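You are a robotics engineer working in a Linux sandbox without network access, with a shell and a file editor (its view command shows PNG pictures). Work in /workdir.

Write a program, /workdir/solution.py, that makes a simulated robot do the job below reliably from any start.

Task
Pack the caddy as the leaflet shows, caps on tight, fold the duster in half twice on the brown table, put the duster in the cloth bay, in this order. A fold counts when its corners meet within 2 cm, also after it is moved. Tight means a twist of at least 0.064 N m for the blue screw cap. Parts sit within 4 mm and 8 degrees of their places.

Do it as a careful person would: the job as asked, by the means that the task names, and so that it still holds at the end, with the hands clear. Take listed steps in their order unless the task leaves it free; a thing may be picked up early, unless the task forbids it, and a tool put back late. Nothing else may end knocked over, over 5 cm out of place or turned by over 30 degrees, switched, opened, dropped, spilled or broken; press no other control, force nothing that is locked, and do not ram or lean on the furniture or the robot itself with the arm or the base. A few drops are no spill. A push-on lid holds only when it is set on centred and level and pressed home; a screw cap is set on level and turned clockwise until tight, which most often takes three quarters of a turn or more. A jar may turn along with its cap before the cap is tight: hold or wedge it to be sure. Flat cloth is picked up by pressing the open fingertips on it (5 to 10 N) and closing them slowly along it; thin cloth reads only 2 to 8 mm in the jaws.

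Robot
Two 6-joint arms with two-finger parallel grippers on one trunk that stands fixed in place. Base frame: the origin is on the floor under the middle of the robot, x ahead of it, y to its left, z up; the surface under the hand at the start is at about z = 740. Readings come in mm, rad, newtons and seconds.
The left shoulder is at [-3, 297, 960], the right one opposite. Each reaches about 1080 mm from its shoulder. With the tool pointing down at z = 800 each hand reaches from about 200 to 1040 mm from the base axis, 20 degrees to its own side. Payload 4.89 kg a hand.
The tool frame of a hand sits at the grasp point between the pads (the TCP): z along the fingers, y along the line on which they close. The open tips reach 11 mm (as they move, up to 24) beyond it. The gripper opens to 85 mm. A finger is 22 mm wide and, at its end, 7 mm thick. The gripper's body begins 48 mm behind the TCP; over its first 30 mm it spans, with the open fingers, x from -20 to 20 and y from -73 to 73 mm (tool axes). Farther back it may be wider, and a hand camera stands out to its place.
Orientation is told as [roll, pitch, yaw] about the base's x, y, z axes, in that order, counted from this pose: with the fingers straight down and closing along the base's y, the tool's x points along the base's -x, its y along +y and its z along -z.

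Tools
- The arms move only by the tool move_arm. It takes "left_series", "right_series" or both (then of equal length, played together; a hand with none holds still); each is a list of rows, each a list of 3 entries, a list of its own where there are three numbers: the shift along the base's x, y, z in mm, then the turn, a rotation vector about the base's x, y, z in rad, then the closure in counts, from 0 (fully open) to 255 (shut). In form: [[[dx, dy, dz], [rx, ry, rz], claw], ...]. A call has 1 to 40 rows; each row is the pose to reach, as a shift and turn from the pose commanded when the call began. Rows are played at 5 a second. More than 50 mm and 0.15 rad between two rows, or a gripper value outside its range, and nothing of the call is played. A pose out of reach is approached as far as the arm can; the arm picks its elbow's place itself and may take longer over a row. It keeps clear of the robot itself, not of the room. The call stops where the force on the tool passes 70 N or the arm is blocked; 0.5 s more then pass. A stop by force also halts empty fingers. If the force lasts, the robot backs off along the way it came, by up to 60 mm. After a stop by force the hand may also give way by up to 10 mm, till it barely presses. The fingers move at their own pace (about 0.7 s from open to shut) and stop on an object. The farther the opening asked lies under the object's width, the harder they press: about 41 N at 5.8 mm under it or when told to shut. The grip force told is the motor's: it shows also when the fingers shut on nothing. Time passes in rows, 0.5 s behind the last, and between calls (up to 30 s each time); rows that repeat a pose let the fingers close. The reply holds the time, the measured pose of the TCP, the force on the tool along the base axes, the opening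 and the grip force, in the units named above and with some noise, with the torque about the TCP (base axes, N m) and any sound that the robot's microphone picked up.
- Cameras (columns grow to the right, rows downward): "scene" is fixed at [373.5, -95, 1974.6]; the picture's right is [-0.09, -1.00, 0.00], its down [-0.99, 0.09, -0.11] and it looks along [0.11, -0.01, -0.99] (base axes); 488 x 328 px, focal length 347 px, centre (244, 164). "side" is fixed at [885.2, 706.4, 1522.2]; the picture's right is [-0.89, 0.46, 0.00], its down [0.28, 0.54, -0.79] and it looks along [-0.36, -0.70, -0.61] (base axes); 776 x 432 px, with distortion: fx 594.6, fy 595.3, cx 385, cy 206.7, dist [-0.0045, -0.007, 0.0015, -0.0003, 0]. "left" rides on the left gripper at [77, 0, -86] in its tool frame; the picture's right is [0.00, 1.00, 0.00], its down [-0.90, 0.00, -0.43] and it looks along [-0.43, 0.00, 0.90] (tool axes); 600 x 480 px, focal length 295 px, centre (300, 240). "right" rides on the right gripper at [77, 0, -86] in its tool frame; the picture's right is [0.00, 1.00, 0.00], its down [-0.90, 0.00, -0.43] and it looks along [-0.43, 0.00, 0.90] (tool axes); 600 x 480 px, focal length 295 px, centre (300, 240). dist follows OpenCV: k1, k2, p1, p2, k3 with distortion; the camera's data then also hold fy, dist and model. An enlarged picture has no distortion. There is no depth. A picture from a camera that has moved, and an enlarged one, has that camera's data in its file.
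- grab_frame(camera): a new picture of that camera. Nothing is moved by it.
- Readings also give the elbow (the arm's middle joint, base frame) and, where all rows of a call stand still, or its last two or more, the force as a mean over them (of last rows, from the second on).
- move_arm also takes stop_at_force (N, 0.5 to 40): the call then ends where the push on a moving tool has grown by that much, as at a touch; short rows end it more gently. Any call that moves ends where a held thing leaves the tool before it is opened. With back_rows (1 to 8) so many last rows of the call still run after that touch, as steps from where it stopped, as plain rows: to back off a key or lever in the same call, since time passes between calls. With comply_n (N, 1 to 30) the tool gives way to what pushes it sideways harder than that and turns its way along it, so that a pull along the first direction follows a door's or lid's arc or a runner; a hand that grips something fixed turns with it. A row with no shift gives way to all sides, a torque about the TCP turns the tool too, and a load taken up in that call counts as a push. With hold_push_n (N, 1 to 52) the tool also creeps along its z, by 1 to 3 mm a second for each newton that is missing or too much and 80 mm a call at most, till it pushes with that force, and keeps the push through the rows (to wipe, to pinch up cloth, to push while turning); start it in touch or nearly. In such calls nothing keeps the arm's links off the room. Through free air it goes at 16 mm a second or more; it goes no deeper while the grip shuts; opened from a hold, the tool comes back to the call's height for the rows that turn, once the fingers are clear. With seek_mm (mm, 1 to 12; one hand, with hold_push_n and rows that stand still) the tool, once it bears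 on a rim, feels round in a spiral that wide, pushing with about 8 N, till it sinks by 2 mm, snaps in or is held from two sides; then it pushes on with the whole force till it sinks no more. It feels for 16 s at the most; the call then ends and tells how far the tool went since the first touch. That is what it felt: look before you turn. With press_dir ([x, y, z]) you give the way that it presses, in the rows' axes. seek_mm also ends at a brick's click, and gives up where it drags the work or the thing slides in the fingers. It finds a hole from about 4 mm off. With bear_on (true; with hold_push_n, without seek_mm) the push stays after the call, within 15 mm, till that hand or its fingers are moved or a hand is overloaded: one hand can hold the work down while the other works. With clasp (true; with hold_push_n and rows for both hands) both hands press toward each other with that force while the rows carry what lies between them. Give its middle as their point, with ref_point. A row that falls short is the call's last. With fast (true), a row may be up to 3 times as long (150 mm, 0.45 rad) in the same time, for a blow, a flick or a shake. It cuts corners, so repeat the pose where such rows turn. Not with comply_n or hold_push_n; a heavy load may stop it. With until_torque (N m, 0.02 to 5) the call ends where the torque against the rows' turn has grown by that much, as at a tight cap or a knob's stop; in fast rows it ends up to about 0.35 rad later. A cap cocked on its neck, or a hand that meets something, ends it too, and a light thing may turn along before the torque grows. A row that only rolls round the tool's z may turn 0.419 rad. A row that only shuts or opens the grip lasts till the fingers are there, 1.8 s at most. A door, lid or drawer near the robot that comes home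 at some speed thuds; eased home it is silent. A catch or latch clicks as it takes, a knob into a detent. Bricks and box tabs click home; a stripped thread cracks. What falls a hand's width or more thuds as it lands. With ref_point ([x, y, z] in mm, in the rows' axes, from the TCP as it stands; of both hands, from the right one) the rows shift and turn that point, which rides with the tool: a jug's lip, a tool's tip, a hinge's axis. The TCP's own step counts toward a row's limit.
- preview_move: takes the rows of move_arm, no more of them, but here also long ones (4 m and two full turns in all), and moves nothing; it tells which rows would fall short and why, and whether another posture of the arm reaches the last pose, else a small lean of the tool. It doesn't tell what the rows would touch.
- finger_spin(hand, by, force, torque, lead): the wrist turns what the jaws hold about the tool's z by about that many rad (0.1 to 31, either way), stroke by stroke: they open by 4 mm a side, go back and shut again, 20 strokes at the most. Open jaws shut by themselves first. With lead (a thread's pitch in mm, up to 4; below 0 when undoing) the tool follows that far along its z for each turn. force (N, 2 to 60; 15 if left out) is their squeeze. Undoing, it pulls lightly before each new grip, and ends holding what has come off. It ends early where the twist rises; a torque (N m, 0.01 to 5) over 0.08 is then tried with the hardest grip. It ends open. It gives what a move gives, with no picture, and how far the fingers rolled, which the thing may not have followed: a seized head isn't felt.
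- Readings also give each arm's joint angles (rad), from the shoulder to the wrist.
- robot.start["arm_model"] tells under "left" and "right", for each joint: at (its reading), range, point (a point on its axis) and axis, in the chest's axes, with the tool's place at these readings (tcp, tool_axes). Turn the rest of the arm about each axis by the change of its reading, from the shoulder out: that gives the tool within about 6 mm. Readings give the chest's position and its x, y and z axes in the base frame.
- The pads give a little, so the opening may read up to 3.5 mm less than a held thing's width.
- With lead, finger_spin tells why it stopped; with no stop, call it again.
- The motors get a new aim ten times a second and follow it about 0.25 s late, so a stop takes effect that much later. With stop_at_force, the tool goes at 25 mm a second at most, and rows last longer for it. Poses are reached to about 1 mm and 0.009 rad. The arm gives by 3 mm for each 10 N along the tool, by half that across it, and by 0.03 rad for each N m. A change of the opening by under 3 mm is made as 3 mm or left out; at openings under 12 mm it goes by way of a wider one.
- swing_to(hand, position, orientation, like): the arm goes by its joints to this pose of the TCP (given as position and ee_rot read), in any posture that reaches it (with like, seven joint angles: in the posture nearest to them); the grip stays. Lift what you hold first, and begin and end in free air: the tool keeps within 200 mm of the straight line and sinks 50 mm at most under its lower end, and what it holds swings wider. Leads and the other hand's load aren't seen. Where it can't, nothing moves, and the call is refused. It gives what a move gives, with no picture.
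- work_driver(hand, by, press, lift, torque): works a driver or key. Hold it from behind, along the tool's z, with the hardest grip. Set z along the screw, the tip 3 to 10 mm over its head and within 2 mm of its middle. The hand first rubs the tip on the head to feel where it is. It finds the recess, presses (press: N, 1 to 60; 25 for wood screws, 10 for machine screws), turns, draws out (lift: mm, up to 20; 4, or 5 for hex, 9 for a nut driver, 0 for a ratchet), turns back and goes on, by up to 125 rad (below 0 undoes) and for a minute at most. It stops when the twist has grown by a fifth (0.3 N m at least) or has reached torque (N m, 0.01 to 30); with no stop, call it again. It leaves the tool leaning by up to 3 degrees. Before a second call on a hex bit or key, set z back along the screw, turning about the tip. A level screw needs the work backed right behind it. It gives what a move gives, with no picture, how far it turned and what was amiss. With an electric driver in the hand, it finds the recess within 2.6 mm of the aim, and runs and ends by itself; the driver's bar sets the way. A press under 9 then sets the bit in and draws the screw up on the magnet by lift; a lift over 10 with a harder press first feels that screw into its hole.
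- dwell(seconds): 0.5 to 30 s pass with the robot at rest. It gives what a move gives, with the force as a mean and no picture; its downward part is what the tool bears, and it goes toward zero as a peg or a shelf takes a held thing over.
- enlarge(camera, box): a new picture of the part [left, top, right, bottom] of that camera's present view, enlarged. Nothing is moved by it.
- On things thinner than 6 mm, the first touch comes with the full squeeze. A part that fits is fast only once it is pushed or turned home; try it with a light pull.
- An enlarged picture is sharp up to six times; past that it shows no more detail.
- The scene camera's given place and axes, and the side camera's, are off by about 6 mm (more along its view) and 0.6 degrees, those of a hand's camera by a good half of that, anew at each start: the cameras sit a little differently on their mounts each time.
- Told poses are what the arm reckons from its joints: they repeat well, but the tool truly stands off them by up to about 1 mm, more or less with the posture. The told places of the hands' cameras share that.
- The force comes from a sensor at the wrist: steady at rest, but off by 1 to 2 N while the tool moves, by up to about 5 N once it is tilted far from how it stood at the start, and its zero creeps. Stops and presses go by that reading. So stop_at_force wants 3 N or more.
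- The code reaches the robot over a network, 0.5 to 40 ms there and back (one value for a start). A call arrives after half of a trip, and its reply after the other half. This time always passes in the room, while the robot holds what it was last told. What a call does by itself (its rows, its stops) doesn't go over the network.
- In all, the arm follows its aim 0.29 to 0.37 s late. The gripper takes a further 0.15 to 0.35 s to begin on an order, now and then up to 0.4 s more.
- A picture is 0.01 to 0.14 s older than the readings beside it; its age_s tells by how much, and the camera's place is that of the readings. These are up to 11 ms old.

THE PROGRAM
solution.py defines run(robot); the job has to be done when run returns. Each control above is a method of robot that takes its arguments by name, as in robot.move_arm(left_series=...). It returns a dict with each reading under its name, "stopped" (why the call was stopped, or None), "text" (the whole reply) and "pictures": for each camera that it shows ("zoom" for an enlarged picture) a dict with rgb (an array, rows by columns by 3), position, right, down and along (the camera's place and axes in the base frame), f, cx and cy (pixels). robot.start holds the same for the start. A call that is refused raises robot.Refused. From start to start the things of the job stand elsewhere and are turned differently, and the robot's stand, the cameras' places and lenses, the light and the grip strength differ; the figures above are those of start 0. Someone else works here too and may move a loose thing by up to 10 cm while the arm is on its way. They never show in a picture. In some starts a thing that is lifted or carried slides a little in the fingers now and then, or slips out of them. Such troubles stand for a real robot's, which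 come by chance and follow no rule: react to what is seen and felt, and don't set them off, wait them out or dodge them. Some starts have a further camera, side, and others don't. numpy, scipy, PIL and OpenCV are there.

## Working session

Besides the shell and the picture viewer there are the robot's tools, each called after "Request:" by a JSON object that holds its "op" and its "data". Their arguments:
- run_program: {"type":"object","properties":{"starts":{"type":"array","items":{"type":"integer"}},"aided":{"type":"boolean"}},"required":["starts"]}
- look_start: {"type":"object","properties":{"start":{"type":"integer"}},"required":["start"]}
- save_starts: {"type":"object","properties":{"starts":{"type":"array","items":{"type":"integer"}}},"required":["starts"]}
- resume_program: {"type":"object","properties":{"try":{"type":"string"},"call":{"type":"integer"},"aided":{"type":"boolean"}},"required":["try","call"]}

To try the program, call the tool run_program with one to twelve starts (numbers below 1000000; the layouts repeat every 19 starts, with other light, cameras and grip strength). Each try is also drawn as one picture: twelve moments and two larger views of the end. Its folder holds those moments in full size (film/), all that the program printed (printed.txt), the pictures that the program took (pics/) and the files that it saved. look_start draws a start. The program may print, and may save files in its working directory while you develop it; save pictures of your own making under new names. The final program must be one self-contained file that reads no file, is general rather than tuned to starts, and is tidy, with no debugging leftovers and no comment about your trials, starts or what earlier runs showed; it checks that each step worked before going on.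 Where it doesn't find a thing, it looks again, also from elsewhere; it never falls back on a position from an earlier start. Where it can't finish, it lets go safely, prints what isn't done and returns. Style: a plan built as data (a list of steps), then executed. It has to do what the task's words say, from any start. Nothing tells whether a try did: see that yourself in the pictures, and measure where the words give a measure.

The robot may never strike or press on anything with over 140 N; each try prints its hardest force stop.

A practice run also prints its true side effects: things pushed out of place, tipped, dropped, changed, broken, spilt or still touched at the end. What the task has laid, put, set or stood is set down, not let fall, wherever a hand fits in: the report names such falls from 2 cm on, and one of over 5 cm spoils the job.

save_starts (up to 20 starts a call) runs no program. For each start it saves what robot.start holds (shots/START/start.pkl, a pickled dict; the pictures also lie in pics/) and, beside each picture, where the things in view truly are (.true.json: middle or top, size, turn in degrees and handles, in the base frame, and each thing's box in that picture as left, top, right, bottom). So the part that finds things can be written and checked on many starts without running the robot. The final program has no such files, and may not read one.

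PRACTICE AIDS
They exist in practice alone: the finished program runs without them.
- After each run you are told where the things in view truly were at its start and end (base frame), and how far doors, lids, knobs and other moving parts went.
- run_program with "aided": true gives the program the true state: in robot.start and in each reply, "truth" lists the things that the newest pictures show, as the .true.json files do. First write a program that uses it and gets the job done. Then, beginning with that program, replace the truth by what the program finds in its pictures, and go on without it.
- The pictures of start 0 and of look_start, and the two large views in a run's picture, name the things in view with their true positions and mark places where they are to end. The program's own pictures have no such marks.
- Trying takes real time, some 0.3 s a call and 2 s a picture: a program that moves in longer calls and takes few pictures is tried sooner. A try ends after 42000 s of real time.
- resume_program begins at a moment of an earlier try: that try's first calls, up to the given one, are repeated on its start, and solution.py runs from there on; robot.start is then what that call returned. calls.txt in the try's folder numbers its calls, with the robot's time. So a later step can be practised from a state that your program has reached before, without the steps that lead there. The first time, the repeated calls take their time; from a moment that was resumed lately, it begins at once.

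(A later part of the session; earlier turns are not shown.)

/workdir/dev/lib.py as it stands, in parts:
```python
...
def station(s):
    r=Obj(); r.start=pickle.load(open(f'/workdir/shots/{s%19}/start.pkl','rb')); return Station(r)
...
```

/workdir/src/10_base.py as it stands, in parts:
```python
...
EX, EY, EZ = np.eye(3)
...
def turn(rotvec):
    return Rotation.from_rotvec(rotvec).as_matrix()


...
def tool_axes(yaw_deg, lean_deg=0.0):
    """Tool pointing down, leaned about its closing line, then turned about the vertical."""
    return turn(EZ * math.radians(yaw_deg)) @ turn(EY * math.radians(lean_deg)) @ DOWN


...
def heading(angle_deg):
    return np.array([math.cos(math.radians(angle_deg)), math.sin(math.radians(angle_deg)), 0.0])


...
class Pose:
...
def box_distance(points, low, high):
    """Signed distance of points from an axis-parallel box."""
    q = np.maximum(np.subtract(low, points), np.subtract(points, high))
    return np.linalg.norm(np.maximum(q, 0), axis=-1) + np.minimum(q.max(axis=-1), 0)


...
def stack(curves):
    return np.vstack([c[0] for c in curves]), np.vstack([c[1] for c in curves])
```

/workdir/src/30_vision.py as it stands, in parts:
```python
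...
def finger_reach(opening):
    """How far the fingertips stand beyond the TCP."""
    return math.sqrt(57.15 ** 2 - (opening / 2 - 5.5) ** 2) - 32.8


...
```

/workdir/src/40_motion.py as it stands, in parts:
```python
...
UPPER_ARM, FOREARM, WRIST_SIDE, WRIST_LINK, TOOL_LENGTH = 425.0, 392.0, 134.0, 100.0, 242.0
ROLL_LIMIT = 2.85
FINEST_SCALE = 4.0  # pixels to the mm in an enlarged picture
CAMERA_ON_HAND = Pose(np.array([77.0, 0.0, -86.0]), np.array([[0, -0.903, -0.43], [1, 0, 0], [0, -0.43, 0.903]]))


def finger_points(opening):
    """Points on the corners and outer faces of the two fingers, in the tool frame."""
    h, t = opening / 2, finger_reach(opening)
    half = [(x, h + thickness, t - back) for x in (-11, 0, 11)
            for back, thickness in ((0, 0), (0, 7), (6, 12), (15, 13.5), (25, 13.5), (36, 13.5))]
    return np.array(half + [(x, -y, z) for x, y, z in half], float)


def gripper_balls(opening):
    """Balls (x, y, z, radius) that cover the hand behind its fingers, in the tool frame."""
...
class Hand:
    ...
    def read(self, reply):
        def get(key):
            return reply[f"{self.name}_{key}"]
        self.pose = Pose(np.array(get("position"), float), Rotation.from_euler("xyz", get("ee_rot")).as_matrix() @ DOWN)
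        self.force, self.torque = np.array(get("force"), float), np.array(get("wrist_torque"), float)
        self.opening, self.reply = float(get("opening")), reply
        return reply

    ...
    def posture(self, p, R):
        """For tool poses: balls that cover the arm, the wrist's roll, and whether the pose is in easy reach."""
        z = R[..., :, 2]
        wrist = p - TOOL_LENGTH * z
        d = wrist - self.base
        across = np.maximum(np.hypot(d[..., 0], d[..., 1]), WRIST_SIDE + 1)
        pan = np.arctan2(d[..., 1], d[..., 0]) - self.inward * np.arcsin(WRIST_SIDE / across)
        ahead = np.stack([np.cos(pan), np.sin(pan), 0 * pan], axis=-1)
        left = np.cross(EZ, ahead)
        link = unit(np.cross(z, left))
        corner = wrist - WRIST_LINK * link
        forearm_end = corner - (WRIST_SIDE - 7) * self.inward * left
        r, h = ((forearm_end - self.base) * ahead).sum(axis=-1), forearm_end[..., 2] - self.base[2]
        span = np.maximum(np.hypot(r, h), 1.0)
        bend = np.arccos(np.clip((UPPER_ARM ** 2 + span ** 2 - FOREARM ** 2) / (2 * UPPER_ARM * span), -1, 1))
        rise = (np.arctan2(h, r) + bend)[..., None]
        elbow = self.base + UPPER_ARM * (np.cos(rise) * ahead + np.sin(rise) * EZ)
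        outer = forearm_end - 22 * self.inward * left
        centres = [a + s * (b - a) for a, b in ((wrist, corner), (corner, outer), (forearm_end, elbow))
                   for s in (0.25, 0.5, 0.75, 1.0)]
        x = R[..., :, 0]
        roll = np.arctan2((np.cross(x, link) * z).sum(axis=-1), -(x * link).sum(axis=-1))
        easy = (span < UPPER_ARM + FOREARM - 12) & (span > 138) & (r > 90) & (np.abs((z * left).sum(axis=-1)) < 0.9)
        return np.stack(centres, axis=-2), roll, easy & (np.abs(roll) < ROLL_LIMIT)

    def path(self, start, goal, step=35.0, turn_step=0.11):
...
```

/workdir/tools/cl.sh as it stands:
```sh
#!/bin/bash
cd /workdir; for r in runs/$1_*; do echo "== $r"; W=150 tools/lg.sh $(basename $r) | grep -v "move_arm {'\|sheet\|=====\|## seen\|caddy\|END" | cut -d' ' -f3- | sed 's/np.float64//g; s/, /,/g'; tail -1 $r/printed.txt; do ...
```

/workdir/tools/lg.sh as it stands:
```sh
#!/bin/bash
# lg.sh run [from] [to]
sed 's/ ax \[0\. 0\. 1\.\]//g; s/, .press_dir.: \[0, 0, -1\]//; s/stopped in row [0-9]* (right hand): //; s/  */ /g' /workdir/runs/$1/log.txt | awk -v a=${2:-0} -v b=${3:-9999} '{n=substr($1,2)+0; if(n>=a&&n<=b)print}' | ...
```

View /workdir/view/b.png

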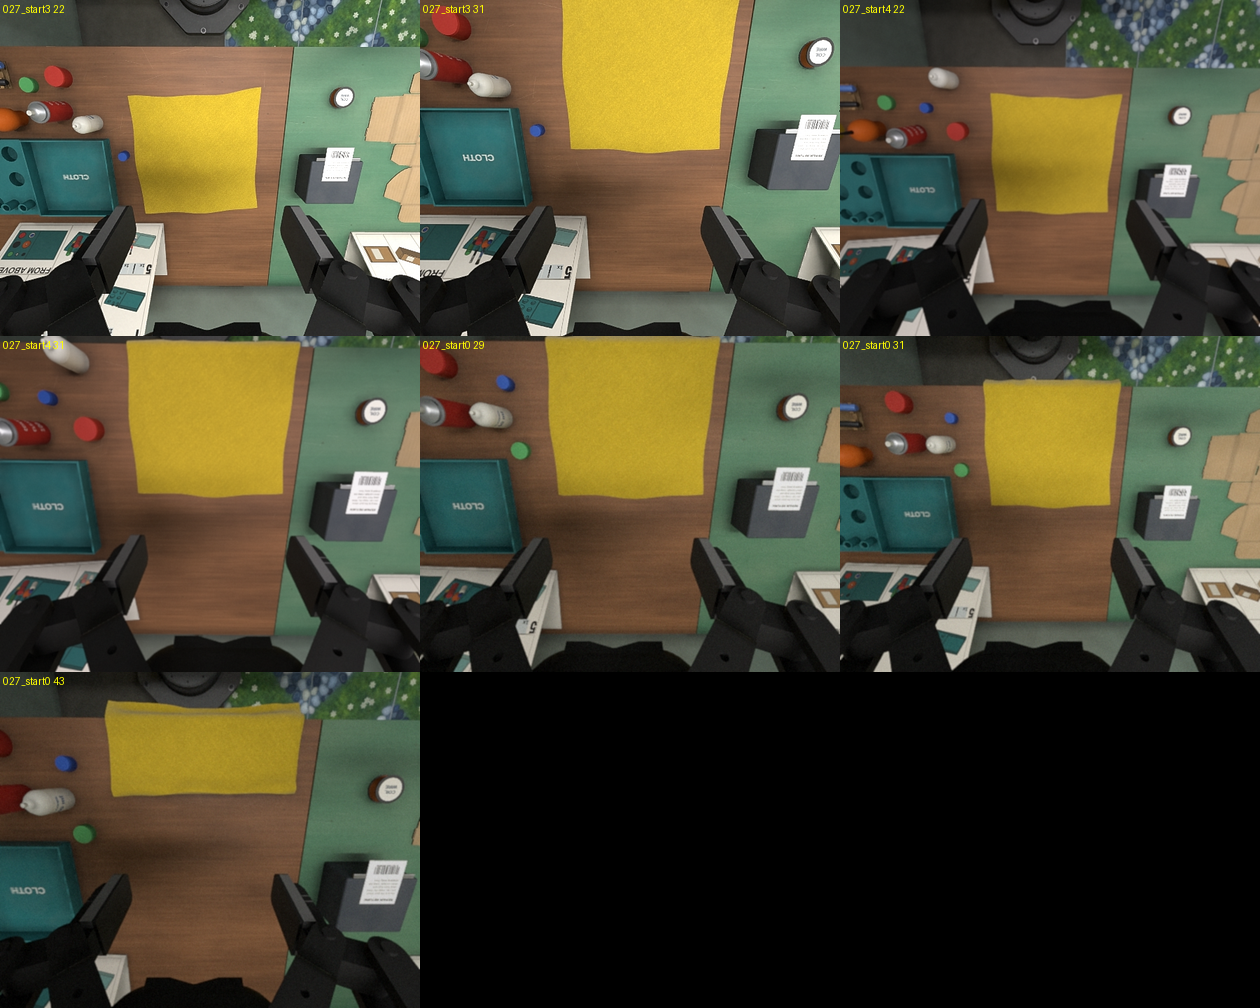

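```bash
cd /workdir && python - <<'E'
import re
s=open('src/40_motion.py').read()
s=s.replace("""ROLL_LIMIT = 2.85
""","""ROLL_LIMIT = 2.85
COLUMN_ROOM, BEAM_ROOM = 156.0, 135.0  # the wrist keeps this far from its arm's base and from the beam that bears it
BEAM = ((-60.0, -600.0, 600.0), (120.0, 600.0, 797.0))
""")
s=s.replace("""        return np.stack(centres, axis=-2), roll, easy & (np.abs(roll) < ROLL_LIMIT)
""","""        close = np.stack(centres[:8] + [p - back * z for back in (120, 180, TOOL_LENGTH)], axis=-2)
        easy &= box_distance(close, self.base - 160 * EZ, self.base + 10 * EZ).min(axis=-1) > COLUMN_ROOM
        easy &= box_distance(close, *BEAM).min(axis=-1) > BEAM_ROOM
        return np.stack(centres, axis=-2), roll, easy & (np.abs(roll) < ROLL_LIMIT)
""")
open('src/40_motion.py','w').write(s)
E
cat > /tmp/t.py <<'E'
exec(open('/workdir/dev/lib.py').read())
st=station(0); h=st.right
def hook(tilt,az,side=1):
    sn,cs=math.sin(math.radians(tilt)),math.cos(math.radians(tilt)); z=heading(az)*sn-EZ*cs; x=side*np.cross(EZ,heading(az)); return np.c_[x,np.cross(z,x),z],-heading(az)*cs-EZ*sn
for cx,cy in ((609,-360),(609,-460),(659,-410),(709,-460),(759,-510),(759,-360)):
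  for az in (0,-20,20):
    out=[]
    for tilt in range(25,71,5):
        R,low=hook(tilt,az); ok=True
        for dz,w in ((-30,75),(0,75),(0,4)):
            p=np.array([cx-312,cy+305,740+dz])-R[:,2]*finger_reach(w)-low*w/2
            ok&=bool(h.posture(p,R)[2])
        out.append(tilt if ok else 0)
    print(cx,cy,az,out)
E
python /tmp/t.py; cat src/60_packing.py
```

```text
609 -360 0 [25, 0, 0, 0, 0, 0, 0, 0, 0, 0]
609 -360 -20 [25, 0, 0, 0, 0, 0, 0, 0, 0, 0]
609 -360 20 [0, 0, 0, 0, 0, 0, 0, 0, 0, 0]
609 -460 0 [0, 0, 0, 0, 0, 0, 0, 0, 0, 0]
609 -460 -20 [25, 0, 0, 0, 0, 0, 0, 0, 0, 0]
609 -460 20 [0, 0, 0, 0, 0, 0, 0, 0, 0, 0]
659 -410 0 [25, 0, 0, 0, 0, 0, 0, 0, 0, 0]
659 -410 -20 [25, 30, 0, 0, 0, 0, 0, 0, 0, 0]
659 -410 20 [25, 0, 0, 0, 0, 0, 0, 0, 0, 0]
709 -460 0 [25, 30, 0, 0, 0, 0, 0, 0, 0, 0]
709 -460 -20 [25, 30, 35, 0, 0, 0, 0, 0, 0, 0]
709 -460 20 [25, 30, 0, 0, 0, 0, 0, 0, 0, 0]
759 -510 0 [25, 30, 35, 0, 0, 0, 0, 0, 0, 0]
759 -510 -20 [25, 30, 35, 0, 0, 0, 0, 0, 0, 0]
759 -510 20 [25, 30, 35, 0, 0, 0, 0, 0, 0, 0]
759 -360 0 [25, 30, 35, 0, 0, 0, 0, 0, 0, 0]
759 -360 -20 [25, 30, 35, 40, 0, 0, 0, 0, 0, 0]
759 -360 20 [25, 30, 35, 0, 0, 0, 0, 0, 0, 0]


# ------------------------------------------------------------------------------------- packing

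class Lost(Failed):
    """The part is no longer in the jaws."""


LEANS = (0, 10, -10, 20, -20, 29, -29, 37, -37, 45, -45)  # of the tool from a part's axis, in degrees
CROSS_LEANS = tuple(side * (90 + lean) for side in (1, -1) for lean in (0, 15, -15, 30, -30, 45))
MOST_LEAN = 50.0      # of the tool from the vertical
BITES = (18.0, 9.0)   # from the fingertips to where the pads bear
PAD_HALF_WIDTH = 11.0
RELEASE_GAP = 7.0     # the jaws open this much wider than the part to let go
TIGHT = 0.064         # N m at which the screw cap counts as tight
TRIES = 4


def spins(pose):
    """A round part's pose, turned about its own axis in all the ways that keep its y level."""
    return [Pose(pose.p, pose.R @ turn(EZ * math.radians(a))) for a in range(0, 360, 10 if pose.axis[2] > 0.7 else 180)]


def snap_heard(reply):
    return any(line.startswith("heard") and "snap" in line for line in reply["text"].splitlines())


def lean_of(tool):
    return degrees_between(tool.axis, -EZ)


class Packer(Station):
    """Takes the parts with the right hand and puts them where they belong."""

    def __init__(self, robot):
        super().__init__(robot)
        self.held = None     # name of the part in the jaws
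        self.hold = None     # its pose in the tool frame
        self.as_seen = None  # its pose in the tool frame as fitted to a picture; squeezing changes its looks
        self.origin = None   # where it was taken from

    # ---- choosing a grip

    def grip(self, part, lean, at, bite, poses):
        """The tool's pose in the part's frame, and how long a line the pads touch.

        The pads bear on the part at height `at`, at most `bite` from their tips: less, where the
        fingers would touch the floor with the part at one of the poses.
        """
        sine, cosine = abs(math.sin(math.radians(lean))), math.cos(math.radians(lean))
        for pose in poses:
            if pose.axis[2] > 0.7:
                bite = min(bite, (at - part.toe - PAD_HALF_WIDTH * sine) / max(cosine, 0.01))
            else:
                local = self.caddy.into(pose.out(EZ * at))
                depth = min(13.0, local[2] - CADDY.floor(local) - 1.8)
                bite = min(bite, (depth - PAD_HALF_WIDTH * abs(cosine)) / max(sine, 0.01))
        along = np.arange(-30.0, 30.0)
        touch = ((np.abs(along * sine) < PAD_HALF_WIDTH) & (bite + along * cosine > 0)
                 & (part.shape.radius_at(at + along) > part.width / 2 - 1))
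        R = tool_axes(0, lean)
        return Pose(EZ * at - R[:, 2] * (finger_reach(part.width) - bite), R), float(touch.sum())

    def room_above(self, tools, opening, but):
        """The least clearance on the way straight down to each tool pose."""
        rises = (0, 20, 45, 80)
        room = self.clearance(self.right, [tool.raised(r) for tool in tools for r in rises], opening, but)
        return np.where([lean_of(tool) < MOST_LEAN for tool in tools], room.reshape(-1, len(rises)).min(axis=1), -99.0)

    def placement(self, name, hold, goal, near=None):
        """The best tool pose that brings a part, held so, to its goal, and the clearance there."""
        tools = [pose @ hold.inverse() for pose in spins(goal)]
        room = self.room_above(tools, self.parts[name].width + RELEASE_GAP, [name])
        roll = self.right.posture(np.array([t.p for t in tools]), np.array([t.R for t in tools]))[1]
        away = [norm(rotvec(t.R @ near.R.T)) if near else 0.0 for t in tools]
        i = np.argmax(np.minimum(room, ROOMY) + 0.02 * np.minimum(room, 40) - 0.6 * np.array(away) - 0.4 * np.abs(roll))
        return tools[i], room[i]

    def choose_grip(self, name, start, goal, leans, least_room=0.0):
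        """How to take a part from start so that it can be put at goal: (score, its pose, grip, opening), or None."""
        part, options = self.parts[name], []
        at = part.grip_at if max(start.axis[2], goal.axis[2]) > 0.7 else min(part.shape.height / 2, REST_MIDDLE)
        balls = gripper_balls(part.width)
        for lean, bite in itertools.product(leans, BITES):
            grip, touch = self.grip(part, lean, at, bite, (start, goal))
            poses = [pose for pose in spins(start) if lean_of(pose @ grip) < MOST_LEAN]
            if not poses or touch < 7 or (part.shape.distance(grip.out(balls[:, :3])) - balls[:, 3]).min() < 2.5:
                continue
            target, room_there = self.placement(name, grip.inverse(), goal)
            away = np.array([norm(rotvec((pose @ grip).R @ target.R.T)) for pose in poses])
            for gap in (20, 13, 8) if room_there > least_room else ():
                opening = min(85.0, part.width + gap)
                room = np.minimum(self.room_above([pose @ grip for pose in poses], opening, [name]), room_there)
                score = (np.minimum(room, ROOMY) + 0.02 * np.minimum(room, 40) + 0.2 * gap + 0.15 * min(touch, 25)
                         - 0.04 * (lean_of(target) + lean_of(poses[0] @ grip)) - 0.4 * away + (lean <= 0))
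                options += [(score[i], poses[i], grip, opening) for i in np.flatnonzero(room > least_room)]
        return max(options, key=lambda option: option[0], default=None)

    def stopovers(self, name):
        """Free places in the empty cloth bay for a part, standing if it stands now and lying if it lies."""
        part, bay = self.parts[name], self.caddy @ Pose(CADDY.BAY)
        if part.pose.axis[2] > 0.7:
            poses = [bay @ Pose(np.array([x, y, 0.0])) for y in (55, 0) for x in (-45, 15)]
        else:
            back, up = part.shape.height / 2 + 12, EZ * part.width / 2
            poses = [bay @ Pose(up - back * heading(a), frame_along(heading(a))) for a in (-135, 180, 135, 90, -90, -45)]
        return [pose for pose in poses if all(shape.distance(at.into(pose.out(part.shape.rings))).min() > 25
                                              for shape, at in self.things([name]))]

    # ---- taking and carrying

    def notice_moves(self):
        """Look whether the loose parts are still in their places; find those that are not. Tells whether any moved."""
        view = self.right.look()
        caddy_moved = not self.caddy_in_place(view, self.things())
        names = self.gone(view)
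        if caddy_moved:
            self.find_caddy_again()
        for name in names:
            self.parts[name].pose = None
        for name in names:
            self.find_again(name)
        return caddy_moved or bool(names)

    def take(self, name, goal, leans):
        """Grip a part so that it can be put at goal. Tells whether there was such a grip."""
        hand, part = self.right, self.parts[name]
        for _ in range(TRIES):
            if part.pose is None:
                self.find_again(name)
            choice = self.choose_grip(name, part.pose, goal, leans)
            if choice is None:
                return False
            _, part.pose, grip, opening = choice
            tool = part.pose @ grip
            rise = part.pose.out(part.shape.rings)[:, 2].max() + 18 - tool.out(finger_points(opening))[:, 2].min()
            self.travel(tool.raised(rise), opening, rest=3)
            if self.notice_moves():
                continue
            pose, score = self.refine(name, [hand.look_at(part.pose.out(part.shape.rings), 14)], part.pose, 12)
            shift, part.pose = norm(pose.p - part.pose.p), pose if score > 0.2 else None
            if part.pose is None or shift > 6:
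                continue
            tool = pose @ grip
            hand.go(tool.raised(rise - 8), step=12)
            if hand.creep(tool.p - hand.pose.p, 5.0, 5) or hand.go(tool, rest=1):
                hand.go(tool.raised(rise))
                continue
            hand.set_opening(part.width - part.squeeze, 5)
            if not -part.give < hand.opening - part.width < 2.5:
                hand.set_opening(opening)
                hand.go(tool.raised(rise))
                continue
            self.held, self.origin, part.pose = name, pose, None
            self.note_hold(hand.pose.inverse() @ pose)
            return True
        raise Failed(f"the {name} could not be gripped")

    def note_hold(self, hold):
        """Keep how the part sits in the jaws, which have drawn it to their middle, and how it looks there."""
        axis = unit(hold.axis * (1, 0, 1))
        self.hold = Pose(hold.p * (1, 0, 1), swing(hold.axis, axis) @ hold.R)
        self.as_seen = self.fit_held(self.look_at_held(), self.hold, 2)[0]
        self.hold = self.hold.shifted(EY * np.clip(self.as_seen.p[1], -1, 1))

    def look_at_held(self, *more):
        points = (self.right.pose @ self.hold).out(self.parts[self.held].shape.rings)
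        return self.right.look_at(np.vstack([points, *more]), 10)

    def fit_held(self, view, hold, span):
        """The held part's pose in the tool frame as a picture shows it, and the quality of the fit."""
        tool, part = self.right.pose, self.parts[self.held]
        pose, across = tool @ hold, tool.R[:, 1]
        doubt = max(span / 3, 0.1)
        freedoms = [slide(pose.axis, span, 2 * doubt), slide(np.cross(across, pose.axis), span / 2, doubt),
                    tip(across, span, doubt), slide(across, 0, 0.5)]
        pose, quality = fit([view], part.shape, pose, freedoms, self.screens(pose), pose.out(EZ * part.grip_at))
        return tool.inverse() @ pose, quality

    def check_hold(self, stopped=None):
        hand, part = self.right, self.parts[self.held]
        if hand.opening < part.width - part.squeeze + 0.8:
            raise Lost(f"the {self.held} slipped out of the jaws")
        if stopped:
            raise Failed(f"the hand was stopped with the {self.held}: {stopped}")

    def carry(self, goal):
        """Bring the held part to a pose."""
        hand, part = self.right, self.parts[self.held]
        tool, room = self.placement(self.held, self.hold, goal, near=hand.pose)
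        if room < -3:
            raise Failed(f"there is no room for the hand with the {self.held}")
        load = self.hold.out(part.shape.rings)
        lowest = (hand.pose.out(load)[:, 2].min(), tool.out(load)[:, 2].min())
        corners = self.route(hand, tool, hand.opening, load=load, least_rise=max(0.0, self.table_z + 45 - max(lowest)))
        self.check_hold(hand.go(*corners, rest=3))

    def move_held(self, pose, **options):
        """Take the held part straight to a pose near by, whatever its spin there."""
        now = self.right.pose @ self.hold
        goal = Pose(pose.p, swing(now.axis, pose.axis) @ now.R)
        self.check_hold(self.right.go(goal @ self.hold.inverse(), **options))

    def look_again_at_hold(self, view):
        """Follow the part if it has slid in the fingers, that is, if another pose fits clearly better."""
        unmoved = self.fit_held(view, self.as_seen, 0)[1]
        seen, quality = max((self.fit_held(view, self.as_seen, span) for span in (4, 12)), key=lambda f: f[1])
        if quality > max(0.4, unmoved + 0.18):
            self.hold, self.as_seen = seen @ self.as_seen.inverse() @ self.hold, seen

    def above(self, goal):
        """How far the held part's foot is above a goal."""
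        return float((self.right.pose @ self.hold).p[2] - goal.p[2])

    def let_go(self, pose):
        """Open the jaws, with the part resting at pose, and rise clear of it."""
        hand, part = self.right, self.parts[self.held]
        part.pose, self.held = pose, None
        hand.ease()
        hand.set_opening(part.width + RELEASE_GAP, 5)
        top = pose.out(part.shape.rings)[:, 2].max()
        hand.go(hand.pose.raised(top + 18 - hand.pose.out(finger_points(hand.opening))[:, 2].min()), rest=2, step=25)

    def set_down(self, goal):
        """Put the held part down on whatever is under it."""
        self.carry(goal.raised(20))
        self.look_again_at_hold(self.look_at_held())
        self.move_held(goal.raised(12), step=10)
        self.right.creep(-18 * EZ, 1.5, 3)
        self.let_go(goal)

    def move_to_stopover(self, name, suits):
        """Put a part down at a stopover that suits the next grip."""
        leans = LEANS if self.parts[name].pose.axis[2] > 0.7 else CROSS_LEANS
        for stopover in self.stopovers(name):
            if suits(stopover) and self.take(name, stopover, leans):
                return self.set_down(stopover)
        raise Failed(f"the hand cannot get at the {name}")

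    def take_for(self, name, goal, leans=LEANS):
        """Grip a part for a goal, by way of a stopover if the hand cannot get at it as it is."""
        if not self.take(name, goal, leans):
            self.move_to_stopover(name, lambda pose: self.choose_grip(name, pose, goal, leans, 2.0))
            if not self.take(name, goal, leans):
                raise Failed(f"the hand cannot get at the {name}")

    # ---- the steps

    def seat_pose(self, seat):
        x, y, _, _, floor = CADDY.SEATS[seat]
        return self.caddy @ Pose(np.array([x, y, floor]))

    def make_room(self, seats):
        """Take caps out of corners that the hand could not get into once the containers stand in their seats."""
        caps = [name for name in self.parts if "cap" in name and not self.parts[name].packed]
        loose = {name: self.parts[name].pose for name in seats}
        for name, seat in seats.items():
            self.parts[name].pose = self.seat_pose(seat)
        shut_in = [name for name in caps if not self.choose_grip(name, self.parts[name].pose, self.stopovers(name)[0], LEANS, 5.0)]
        for name, pose in loose.items():
            self.parts[name].pose = pose
        for name in shut_in:
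            self.move_to_stopover(name, lambda pose: True)

    def take_aim(self, target):
        """Measure the held part and the caddy near a target in one picture. Gives the picture."""
        view = self.look_at_held(circle(target, 45, 8)[0])
        self.look_again_at_hold(view)
        others = self.things() + [(self.parts[self.held].shape, self.right.pose @ self.hold)]
        pose, quality = fit([view], CADDY, self.caddy, [slide(EX, 5), slide(EY, 5), tip(EZ, 0, 0.1)], others, target)
        if quality > 0.5:
            self.follow_caddy(pose)
        elif not self.caddy_in_place(self.right.look(), others):
            raise Failed("the caddy has been moved")
        return view

    def lower_onto(self, goal):
        """Bring the held part over a goal and lower it until it touches."""
        self.move_held(goal.raised(self.above(goal)), step=6, rest=1)
        self.right.creep(-EZ * (self.above(goal) + 6), 2.0, 4)
        self.check_hold()

    def seat(self, name, seat):
        """Stand a part in its pocket or socket."""
        hand, part = self.right, self.parts[name]
        depth = CADDY.SEATS[seat][3] - CADDY.SEATS[seat][4]
        if part.pose is not None and norm(part.pose.p - self.seat_pose(seat).p) < 3 and self.confirm(name):
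            return
        self.take_for(name, self.seat_pose(seat))
        for attempt in range(TRIES):
            self.carry(self.seat_pose(seat).raised(depth + 16))
            self.take_aim(self.seat_pose(seat).p + EZ * depth)
            goal = self.seat_pose(seat)
            self.lower_onto(goal)
            if self.above(goal) > depth - 6:
                hand.push(10, seek_mm=4 + attempt)
            elif self.above(goal) > 2:
                hand.push(12)
            self.check_hold()
            if self.above(goal) < 11:  # short of the floor by a little only if it has slid in the fingers
                self.let_go(goal)
                if not self.confirm(name):
                    raise Failed(f"the {name} does not sit right")
                return
            hand.ease()
            hand.go(hand.pose.raised(max(5.0, depth + 16 - self.above(goal))), step=12)
        raise Failed(f"the {name} does not go into its place")

    def confirm(self, name):
        """Check that a part sits where it was put: from where the hand is, and if need be from the side."""
        part = self.parts[name]
        freedoms = [slide(EX, 2, 1), slide(EY, 2, 1), slide(EZ, 8, 2)]
        for where in (None, (260, 0, -20), (260, 70, 25)):
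            if where:
                self.travel(self.viewpoint(part.pose.out(EZ * part.shape.height / 2), *where))
            view = self.right.look_at(part.pose.out(part.shape.rings), 14)
            others = self.screens(part.pose, name)
            pose, quality = fit([view], part.shape, part.pose, freedoms, others)
            colour = colour_match([view], part.shape, pose.p[None], pose.R, others)[0][0]
            if quality > 0.35 and colour > 0.25 and norm(pose.p - part.pose.p) < 3.5:
                part.packed = True
                return True
        part.pose = None
        return False

    def bring_cap(self, name, onto, height, leans):
        """Set a cap on its container, centred and level. Gives the pose that it has when it is home."""
        hand, body = self.right, self.parts[onto]
        self.take_for(name, body.pose.raised(height), leans)
        self.carry(body.pose.raised(body.shape.height + 14))
        view = self.take_aim(body.pose.out(EZ * height))
        others = self.screens(body.pose, onto) + [(self.parts[name].shape, hand.pose @ self.hold)]
        pose, quality = fit([view], body.shape, body.pose, [slide(EX, 2, 0.3), slide(EY, 2, 0.3)], others)
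        goal = (pose if quality > 0.5 else body.pose).raised(height)
        self.lower_onto(goal)
        return goal

    def press_on(self, goal, top):
        """Press on a cap with the shut fingertips. Tells whether it is home then."""
        hand = self.right
        tips = hand.pose.out(finger_points(0))
        lowest = tips[tips[:, 2] < tips[:, 2].min() + 1.5].mean(axis=0)
        over = hand.pose.shifted(goal.out(EZ * top) - lowest)
        hand.go(over.raised(25), opening=0, rest=3, step=15)
        hand.creep(-30 * EZ, 2.0, 4)
        snapped = any(snap_heard(hand.push(force)) for force in (25, 38, 50))
        hand.ease()
        home = hand.pose.p[2] < over.p[2] + 1.8
        hand.go(over.raised(30), opening=60, rest=3)
        return snapped or home

    def push_cap(self, name, onto, height):
        """Set a cap on and press it home."""
        hand = self.right
        goal = self.bring_cap(name, onto, height, LEANS)
        snapped = snap_heard(hand.reply) or any(snap_heard(hand.push(force)) for force in (10, 21))
        self.let_go(goal)
        if not (snapped or self.press_on(goal, self.parts[name].shape.height)) or not self.confirm(name):
            self.parts[name].pose = None
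            raise Failed(f"the {name} is not home")

    def stroke(self, axis, way):
        """Poses that turn the hand about an upright axis (way -1: clockwise) as far as the wrist and the room allow."""
        hand = self.right
        poses = [hand.pose.turned(turn(EZ * way * 0.12 * i), axis) for i in range(1, 45)]
        free = self.clearance(hand, poses, self.parts[self.held].width + 9, [self.held, "dropper bottle"]) > 1
        return poses[:max(int(np.argmin(np.r_[free, False])) - 3, 0)]

    def regrip_cap(self, axis):
        """Let go of the screw cap, turn back, and grip it again."""
        hand, cap = self.right, self.parts[self.held]
        hand.ease()
        hand.set_opening(cap.width + 9)
        centred = hand.pose.shifted((axis - (hand.pose @ self.hold).p) * (1, 1, 0))
        hand.go(centred)
        hand.follow(self.stroke(axis, 1))
        hand.set_opening(cap.width - cap.squeeze, 5)
        self.check_hold()

    def screw_cap(self, name, onto, height):
        """Screw a cap on, pressing down so that the bottle stays put, until the twist is well over TIGHT."""
        hand = self.right
        goal = self.bring_cap(name, onto, height, (0,))
        for _ in range(7):
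            if hand.follow(self.stroke(goal.p, -1), hold_push_n=18, until_torque=1.5 * TIGHT) or self.above(goal) < -1.5:
                if len(self.stroke(goal.p, -1)) < 2:
                    self.regrip_cap(goal.p)
                if self.above(goal) < 2.5 and self.tighten(goal.p):
                    self.let_go(goal)
                    if self.confirm(name):
                        return
                    break
            self.regrip_cap(goal.p)
        raise Failed(f"the {name} did not get tight")

    def tighten(self, axis):
        """Turn on in small steps, pressing harder each time. Tells whether the twist has got high enough."""
        hand = self.right
        for force in (15, 19, 22, 22):
            hand.push(force, 4)
            hand.follow([hand.pose.turned(turn(-EZ * 0.02 * i), axis) for i in range(1, 6)], hold_push_n=force)
            if hand.torque[2] > 1.5 * TIGHT:
                return True
        return False

    def recover(self):
        """After a step has gone wrong: put down what is still held, and get the hand out of the way."""
        hand = self.right
        hand.ease()
        if self.held:
            part, name = self.parts[self.held], self.held
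            try:
                self.check_hold()
                hand.go(hand.pose.raised(25), step=12)
                self.set_down(self.origin)
            except Failed:
                self.held, self.parts[name].pose = None, None
                hand.set_opening(part.width + RELEASE_GAP)
        hand.go(hand.pose.raised(max(0.0, self.table_z + 190 - hand.pose.p[2])), step=20)
        if not self.caddy_in_place(self.look_from(*CADDY_VIEWS[0]), self.things()):
            self.find_caddy_again()
```

```bash
cd /workdir && cat > /tmp/t.py <<'E'
exec(open('/workdir/dev/lib.py').read())
st=station(0); h=st.right
def hook(tilt,az,side=1):
    sn,cs=math.sin(math.radians(tilt)),math.cos(math.radians(tilt)); z=heading(az)*sn-EZ*cs; x=side*np.cross(EZ,heading(az)); return np.c_[x,np.cross(z,x),z],-heading(az)*cs-EZ*sn
A=list(range(-130,131,10)); print('        ',' '.join('%4d'%a for a in A))
for cx,cy in ((609,-360),(609,-460),(659,-410),(709,-460),(759,-510),(759,-360)):
    out=[]
    for az in A:
      best=0
      for tilt in range(10,81,5):
        good=False
        for side in (1,-1):
          R,low=hook(tilt,az,side); ok=True
          for dz,w in ((-22,60),(0,60),(0,4)):
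            p=np.array([cx-323,cy+310,740+dz])-R[:,2]*finger_reach(w)-low*w/2
            ok&=bool(h.posture(p,R)[2])
          good|=ok
        if good: best=tilt
        else: break
      out.append(best)
    print(cx,cy,' '.join('%4d'%a for a in out))
E
python /tmp/t.py; cat dev/p1.py | cut -c1-250
```

```text
         -130 -120 -110 -100  -90  -80  -70  -60  -50  -40  -30  -20  -10    0   10   20   30   40   50   60   70   80   90  100  110  120  130
609 -360   80   80   80   80   80   65   45   35   30   25   25   20   20   20   20   20   20   20   20   25   25   30   40   60   70   80   80
609 -460   80   80   80   80   80   65   45   35   30   25   25   20   20   20   20   15   15   15   10   15   15   15   20   25   80   80   80
659 -410   80   80   80   80   80   80   70   55   50   45   35   30   30   25   25   25   25   25   25   30   35   40   60   70   80   80   80
709 -460   80   80   80   80   80   80   80   70   55   40   35   35   30   30   30   30   30   30   30   35   40   55   70   80   80   80   80
759 -510   80   80   80   80   80   80   75   65   55   45   40   35   35   35   35   35   35   35   40   45   55   65   80   80   80   80   80
759 -360   80   80   80   80   80   80   80   80   65   55   45   40   40   35   35   35   35   40   45   55   70   65   60   65   70   80   80
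def run(robot):
    st=Folder(robot); st.park_left(); h=st.right; h.go(Pose(np.array([470.,-330,980]),DOWN),rest=3)
    rng=np.random.default_rng(0); out=[]
    for i in range(900):
        p=np.array([rng.uniform(220,440),rng.uniform(-680,120),rng.uniform(745,900)])
        az=rng.uniform(0,360); tilt=rng.uniform(0,60); R=turn(np.cross(heading(az),EZ)*math.radians(tilt))@tool_axes(rng.uniform(-90,90))
        arm,roll,easy=h.posture(p,R)
        if not easy or arm[:8,0].min()>260: continue
        r=robot.preview_move(right_series=h.rows([Pose(p,R)])); out.append((p,R,r['text']))
    pickle.dump(out,open('prev.pkl','wb')); print(len(out),{k:v for k,v in r.items()})
    for c in('side','scene'):
        try: robot.grab_frame(camera=c)
        except Exception: pass
```

```bash
cd /workdir && cat > /tmp/t.py <<'E'
exec(open('/workdir/dev/lib.py').read())
st=station(0); h=st.right
def hook(tilt,az,sig,side=1):
    sn,cs=math.sin(math.radians(tilt)),math.cos(math.radians(tilt)); z=heading(az)*sn-EZ*cs; x=side*np.cross(EZ,heading(az)); S=turn(heading(az)*math.radians(sig)); return S@np.c_[x,np.cross(z,x),z],S@(-heading(az)*cs-EZ*sn)
def tdist(P): return box_distance(P,(0,-999,-999),(999,999,0))
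W=50
for cx,cy in ((609,-360),(609,-410),(609,-460),(659,-410),(709,-460),(759,-510),(759,-360)):
  for D in (12,20):
    res=[]
    for tilt in range(25,76,5):
      for az in range(50,131,10):
        for sig in (-20,-10,0,10,20,30):
          R,low=hook(tilt,az,sig)
          at=lambda p,w: Pose(np.array(p,float)-R[:,2]*finger_reach(w)-low*w/2,R)
          T=at((0,0,-D),W); B=gripper_balls(W)
          for out in range(8,24):
            if min(tdist(T.out(finger_points(W))-EX*out).min(),(tdist(T.out(B[:,:3])-EX*out)-B[:,3]).min())>1.5: break
          else: continue
          if all(h.posture(at((cx-310-out,cy+290+dv,740+dz),w).p,R)[2] for dv,dz,w in((-15,-D,W),(20,0,W),(20,0,4))): res.append((tilt-2*out,tilt,az,sig,out))
    res.sort(reverse=True); print(cx,cy,D,[r[1:] for r in res[:6]])
E
python /tmp/t.py; tools/cl.sh 023 | grep "==\|f1\|f2\|iron\|^[0-9]" | cut -c1-150
```

```text
609 -360 12 [(40, 70, 20, 12), (35, 60, 30, 10), (40, 90, 0, 13), (40, 80, 10, 13), (35, 60, 20, 11), (30, 50, 30, 9)]
609 -360 20 [(35, 60, 20, 11), (55, 80, 30, 22), (35, 70, 10, 12), (40, 70, 20, 16), (30, 60, 10, 11), (45, 70, 30, 19)]
609 -410 12 [(35, 80, 20, 12), (35, 70, 20, 12), (40, 90, 10, 15), (40, 70, 30, 15), (30, 60, 30, 10), (30, 70, 30, 11)]
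609 -410 20 [(30, 80, 10, 13), (25, 90, 0, 13), (30, 100, 0, 17), (40, 80, 20, 23), (30, 90, 10, 18), (25, 100, 0, 17)]
609 -460 12 [(35, 80, 20, 12), (30, 70, 30, 11), (35, 70, 30, 15), (30, 80, 20, 13), (40, 100, 10, 19), (35, 90, 20, 17)]
609 -460 20 [(30, 90, 10, 18), (25, 90, 10, 17), (35, 80, 20, 23), (30, 110, 0, 21), (25, 110, 0, 20), (25, 100, 10, 20)]
659 -410 12 [(55, 70, 30, 15), (45, 60, 30, 10), (60, 80, 20, 18), (45, 70, 20, 12), (60, 80, 30, 20), (50, 80, 10, 15)]
659 -410 20 [(55, 70, 30, 15), (60, 80, 20, 18), (65, 90, 10, 23), (40, 60, 20, 11), (50, 70, 30, 17), (40, 70, 10, 12)]
709 -460 12 [(60, 70, 30, 12), (60, 70, 20, 12), (65, 80, 10, 15), (75, 90, 10, 22), (65, 80, 20, 17), (55, 70, 20, 12)]
709 -460 20 [(60, 70, 20, 12), (65, 80, 10, 15), (60, 70, 30, 14), (55, 70, 20, 12), (50, 60, 30, 10), (65, 80, 20, 18)]
759 -510 12 [(65, 70, 30, 11), (70, 80, 10, 14), (65, 70, 20, 12), (65, 70, 10, 12), (70, 80, 20, 15), (60, 60, 30, 10)]
759 -510 20 [(70, 80, 10, 14), (65, 70, 20, 12), (65, 70, 10, 12), (60, 60, 30, 10), (65, 80, 0, 13), (65, 80, -10, 13)]
759 -360 12 [(75, 50, 30, 9), (75, 50, 20, 10), (75, 60, 10, 11), (70, 50, 30, 9), (70, 50, 20, 10), (70, 60, 10, 11)]
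759 -360 20 [(75, 50, 30, 9), (75, 50, 20, 10), (75, 60, 10, 11), (70, 50, 30, 9), (70, 50, 20, 10), (70, 60, 10, 11)]
== runs/023_start0
0 [{},{'inset': 60},{}]
## f1 left [ -4. -12. 9.] right [-2. -3. 11.]
## f2 3d 34 rel [[-11,27,18],[-2,13,14],[5,10,3]] z0 742 top 770 w 19.90
## ironed 3d 26 rel [[-7,21,13],[1,12,9],[6,10,3]] z0 741 top 768 w 0.00
== runs/023_start1
1 [{},{'inset': 60,'W': 52,'short': 34,'sweep': 62},{'off': 20}]
## f1 left [-1. -8. 11.] right [-4. -1. 10.]
## f2 3d 43 rel [[-6,35,25],[-18,14,3],[3,7,8]] z0 741 top 771 w 20.40
## ironed 3d 33 rel [[-6,30,13],[-7,9,3],[4,6,2]] z0 741 top 770 w 0.00
== runs/023_start13
13 [{'away': True,'shorts': (16,16)},{},{'mode': 'drag','W': 52,'e': 10}]
## f1 left [-12. 5. -14.] right [-8. -8. -6.]
## f2 3d 19 rel [[4,-1,3],[12,6,13],[17,-4,0]] z0 741 top 774 w 19.60
## ironed 3d 19 rel [[4,-1,3],[12,6,13],[17,-4,0]] z0 741 top 774 w 0.00
== runs/023_start17
17 [{'away': True,'shorts': (16,16)},{'W': 52,'short': 34,'sweep': 62},{'mode': 'drag','shift': 0}]
## f1 left [-14. 5. -12.] right [-9. -8. -9.]
## f2 3d 74 rel [[6,-7,17],[17,66,25],[17,-4,0]] z0 741 top 788 w 19.90
## ironed 3d 17 rel [[5,-10,3],[15,0,5],[17,-4,0]] z0 741 top 769 w 0.00
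== runs/023_start3
3 [{},{},{'W': 52,'e': 10}]
## f1 left [ 6. -4. 9.] right [-3. 1. 13.]
## f2 3d 21 rel [[-8,15,9],[-9,-5,3],[-5,4,2]] z0 742 top 766 w 20.00
## ironed 3d 20 rel [[-8,14,8],[-9,-5,3],[-5,4,2]] z0 742 top 766 w 0.00
== runs/023_start4
4 [{'away': True,'shorts': (16,16)},{'inset': 60},{'mode': 'drag'}]
== runs/023_start5
5 [{'away': True,'shorts': (16,16)},{'inset': 60,'W': 52,'short': 34,'sweep': 62},{'mode': 'drag','off': 20}]
## f1 left [ -9. 2. -13.] right [ -8. -10. -10.]
## f2 3d 40 rel [[9,-10,7],[23,10,21],[8,-2,-14]] z0 755 top 776 w 20.50
## ironed 3d 36 rel [[25,-13,6],[28,9,21],[11,1,-10]] z0 751 top 772 w 0.00
== runs/023_start7
7 [{},{'W': 52,'short': 34,'sweep': 62},{'shift': 0}]
## f1 left [ 2. -7. 12.] right [-3. 1. 14.]
## f2 3d 53 rel [[-21,40,28],[-14,11,11],[-2,7,10]] z0 742 top 773 w 19.90
## ironed 3d 39 rel [[-20,32,9],[-16,7,4],[-2,6,8]] z0 742 top 772 w 0.00
```

```bash
cd /workdir && python - <<'E'
exec(open('/workdir/dev/lib.py').read())
st=station(0); m=st.robot.start['arm_model']['right']
print({k:np.round(v,2).tolist() if k in('at','range') else '' for k,v in m.items()})
for n,p in st.parts.items(): print(n,p.shape.height,p.width,p.shape.radius)
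h=st.right
for p in ((286,-60,760),(286,-160,760),(436,-60,760),(670,-340,760),(820,-480,760)):
    print(p,[ (y,round(math.degrees(h.posture(np.array(p,float),tool_axes(y))[1]))) for y in (0,90,180,270)])
E
sed -n 100,182p src/20_shapes.py
```

```text
{'at': [-0.38, -0.07, 0.0, 2.02, 1.95, 1.58, -0.38], 'range': [[-2.97, 2.97], [-1.66, 1.95], [0.0, 0.0], [0.03, 2.86], [-1.15, 4.76], [-2.97, 2.97], [-3.05, 3.05]], 'point': '', 'axis': '', 'slides': '', 'tcp': '', 'tool_axes': ''}
spray can 106.0 45.0 22.5
dust blower 112.0 53.840001612799874 27.0
swab tube 77.0 32.0 16.0
polish jar 48.0 50.191304400756145 25.1
dropper bottle 89.5 38.0 19.0
red cap 31.0 44.0 22.0
green cap 16.0 34.0 17.0
blue brush 140.0 14.0 10.5
black brush 140.0 14.0 7.7
blue cap 21.0 24.537142837877553 12.3
(286, -60, 760) [(0, 39), (90, -51), (180, -141), (270, 129)]
(286, -160, 760) [(0, 26), (90, -64), (180, -154), (270, 116)]
(436, -60, 760) [(0, 29), (90, -61), (180, -151), (270, 119)]
(670, -340, 760) [(0, -5), (90, -95), (180, 175), (270, 85)]
(820, -480, 760) [(0, -15), (90, -105), (180, 165), (270, 75)]
    TOP = np.array([(x, y, 24.0) for x in np.linspace(-97, 97, 11) for y in np.linspace(-172, 172, 17)])

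    def contour(self, eye):
        x, y, d = self.HALF_X, self.HALF_Y, self.DIVIDE_Y
        curves = [circle(np.array([sx, sy, mouth]), r, int(2 * r + 12)) for sx, sy, r, mouth, _ in self.SEATS.values()]
        curves.append(line((-x, -y, self.DECK_Z), (x, -y, self.DECK_Z), 36))
        curves += [line((s, -y, self.DECK_Z), (s, d - 12, self.DECK_Z), 24) for s in (-x, x)]
        points, tangents = stack(curves)
        keep = ~self.hides(points + EZ, eye, 0.5) | (points[:, 2] > self.RIM_Z)
        return points[keep], tangents[keep]

    def hides(self, points, eye, margin):
        ray = unit(eye - points)
        probe = points[:, None] + ray[:, None] * np.arange(1.0, 70.0, 2.0)[:, None]
        return (self.distance(probe) < margin).any(axis=1)

    def floor(self, points):
        """Height of what lies under points: the table, the deck or the floor of the bay."""
        inside = (np.abs(points[..., 0]) < self.HALF_X) & (np.abs(points[..., 1]) < self.HALF_Y)
        return inside * np.where(points[..., 1] < self.DIVIDE_Y, self.DECK_Z, self.BAY_Z)

    def distance(self, points):
        x, y, d, t = self.HALF_X, self.HALF_Y, self.DIVIDE_Y, self.WALL
        boxes = [((-x, -y, 0), (x, d, self.DECK_Z)), ((-x, d, 0), (x, y, self.BAY_Z)),
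                 ((-x, d, 0), (x, d + t, self.RIM_Z)), ((-x, y - t, 0), (x, y, self.RIM_Z)),
                 ((-x, d, 0), (t - x, y, self.RIM_Z)), ((x - t, d, 0), (x, y, self.RIM_Z))]
        nearest = np.min([box_distance(points, *box) for box in boxes], axis=0)
        for sx, sy, _, mouth, _ in self.SEATS.values():
            if mouth > self.DECK_Z:
                side = np.hypot(points[..., 0] - sx, points[..., 1] - sy) - self.SOCKET_RADIUS
                nearest = np.minimum(nearest, np.maximum(side, points[..., 2] - mouth))
        return nearest


CADDY = Caddy()


@dataclass
class Part:
    """A loose part: its shape, how it is gripped, and where it is now (pose of its foot, if known)."""
    shape: Lathe
    grip_at: float        # height on the part at which the pads bear
    toe: float            # the fingers stay this far above its foot
    squeeze: float        # the jaws are told to close this far under its width
    give: float = 2.0     # the opening may read this far under its width
    stands: bool = True   # how it waits on the table: standing or lying
    pose: Pose = None
    packed: bool = False  # it stands in the caddy, or sits on something that does

    @property
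    def width(self):
        return 2 * float(self.shape.radius_at(self.grip_at))


def make_parts():
    """The parts in the order in which they are searched for: tall ones first, as they hide others."""
    def brush(handle, bristles, spread):
        return Lathe((0, 5.8, handle, 0), (1.7, 7, handle, 0), (92, 7, "grey", 1), (114, 7, bristles, 1),
                     (140, spread, None, 0))

    can = Lathe((0, 20.5, "red", 0), (2.5, 22.5, "red", 0), (82, 22.5, None, 1), (84, 21.5, "grey", 0),
                (84, 19.6, "grey", 0), (88, 19.2, "grey", 1), (94, 12.8, "grey", 0), (98, 5, None, 0), (106, 5, "grey", 1))
    blower = Lathe((0, 18.3, "orange", 0), (1, 19, "orange", 0), (20, 19, "orange", 0), (33, 24.8, "orange", 0),
                   (45.5, 27, "orange", 0), (58, 25, "orange", 0), (70, 17, "orange", 0), (78.5, 6.5, None, 0),
                   (78.5, 4.5, None, 1), (112, 1.8, None, 0))
    tube = Lathe((0, 15.3, "green", 0), (0.7, 16, "green", 0), (66, 16, None, 1), (66, 13.8, "green", 0),
                 (74, 13.8, None, 1), (74, 12, None, 0), (77, 12, "grey", 0))
    jar = Lathe((0, 23.7, "amber", 0), (1.3, 25, "amber", 0), (36.5, 25.1, None, 1), (48, 25, "slate", 1))
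    bottle = Lathe((0, 18, "pale", 0), (1, 19, "pale", 0), (60, 19, "grey", 1), (64, 18.7, "grey", 0), (71, 14.7, "grey", 0),
                   (75.5, 7.3, "grey", 0), (82, 7.3, "grey", 0), (85, 3, None, 0), (89.5, 3, None, 0))
    return {
        "spray can": Part(can, 64, 30, 8),
        "dust blower": Part(blower, 46, 26, 12, give=13),
        "swab tube": Part(tube, 48, 26, 8),
        "polish jar": Part(jar, 37, 22, 8),
        "dropper bottle": Part(bottle, 46, 26, 8, give=5),
        "red cap": Part(Lathe((0, 22, "red", 0), (28.5, 22, "red", 0), (31, 21, "red", 1)), 18, 4, 8, give=6),
        "green cap": Part(Lathe((0, 17, "green", 0), (14, 17, "green", 0), (16, 16.2, "green", 1)), 10, 2.5, 8),
        "blue brush": Part(brush("blue", None, 10.5), 68, 52, 8, stands=False),
        "black brush": Part(brush("slate", "slate", 7.7), 68, 52, 8, stands=False),
        "blue cap": Part(Lathe((0, 12.2, "blue", 0), (17.5, 12.3, "blue", 0), (21, 11, "blue", 1)), 12, 3, 8),
    }
```

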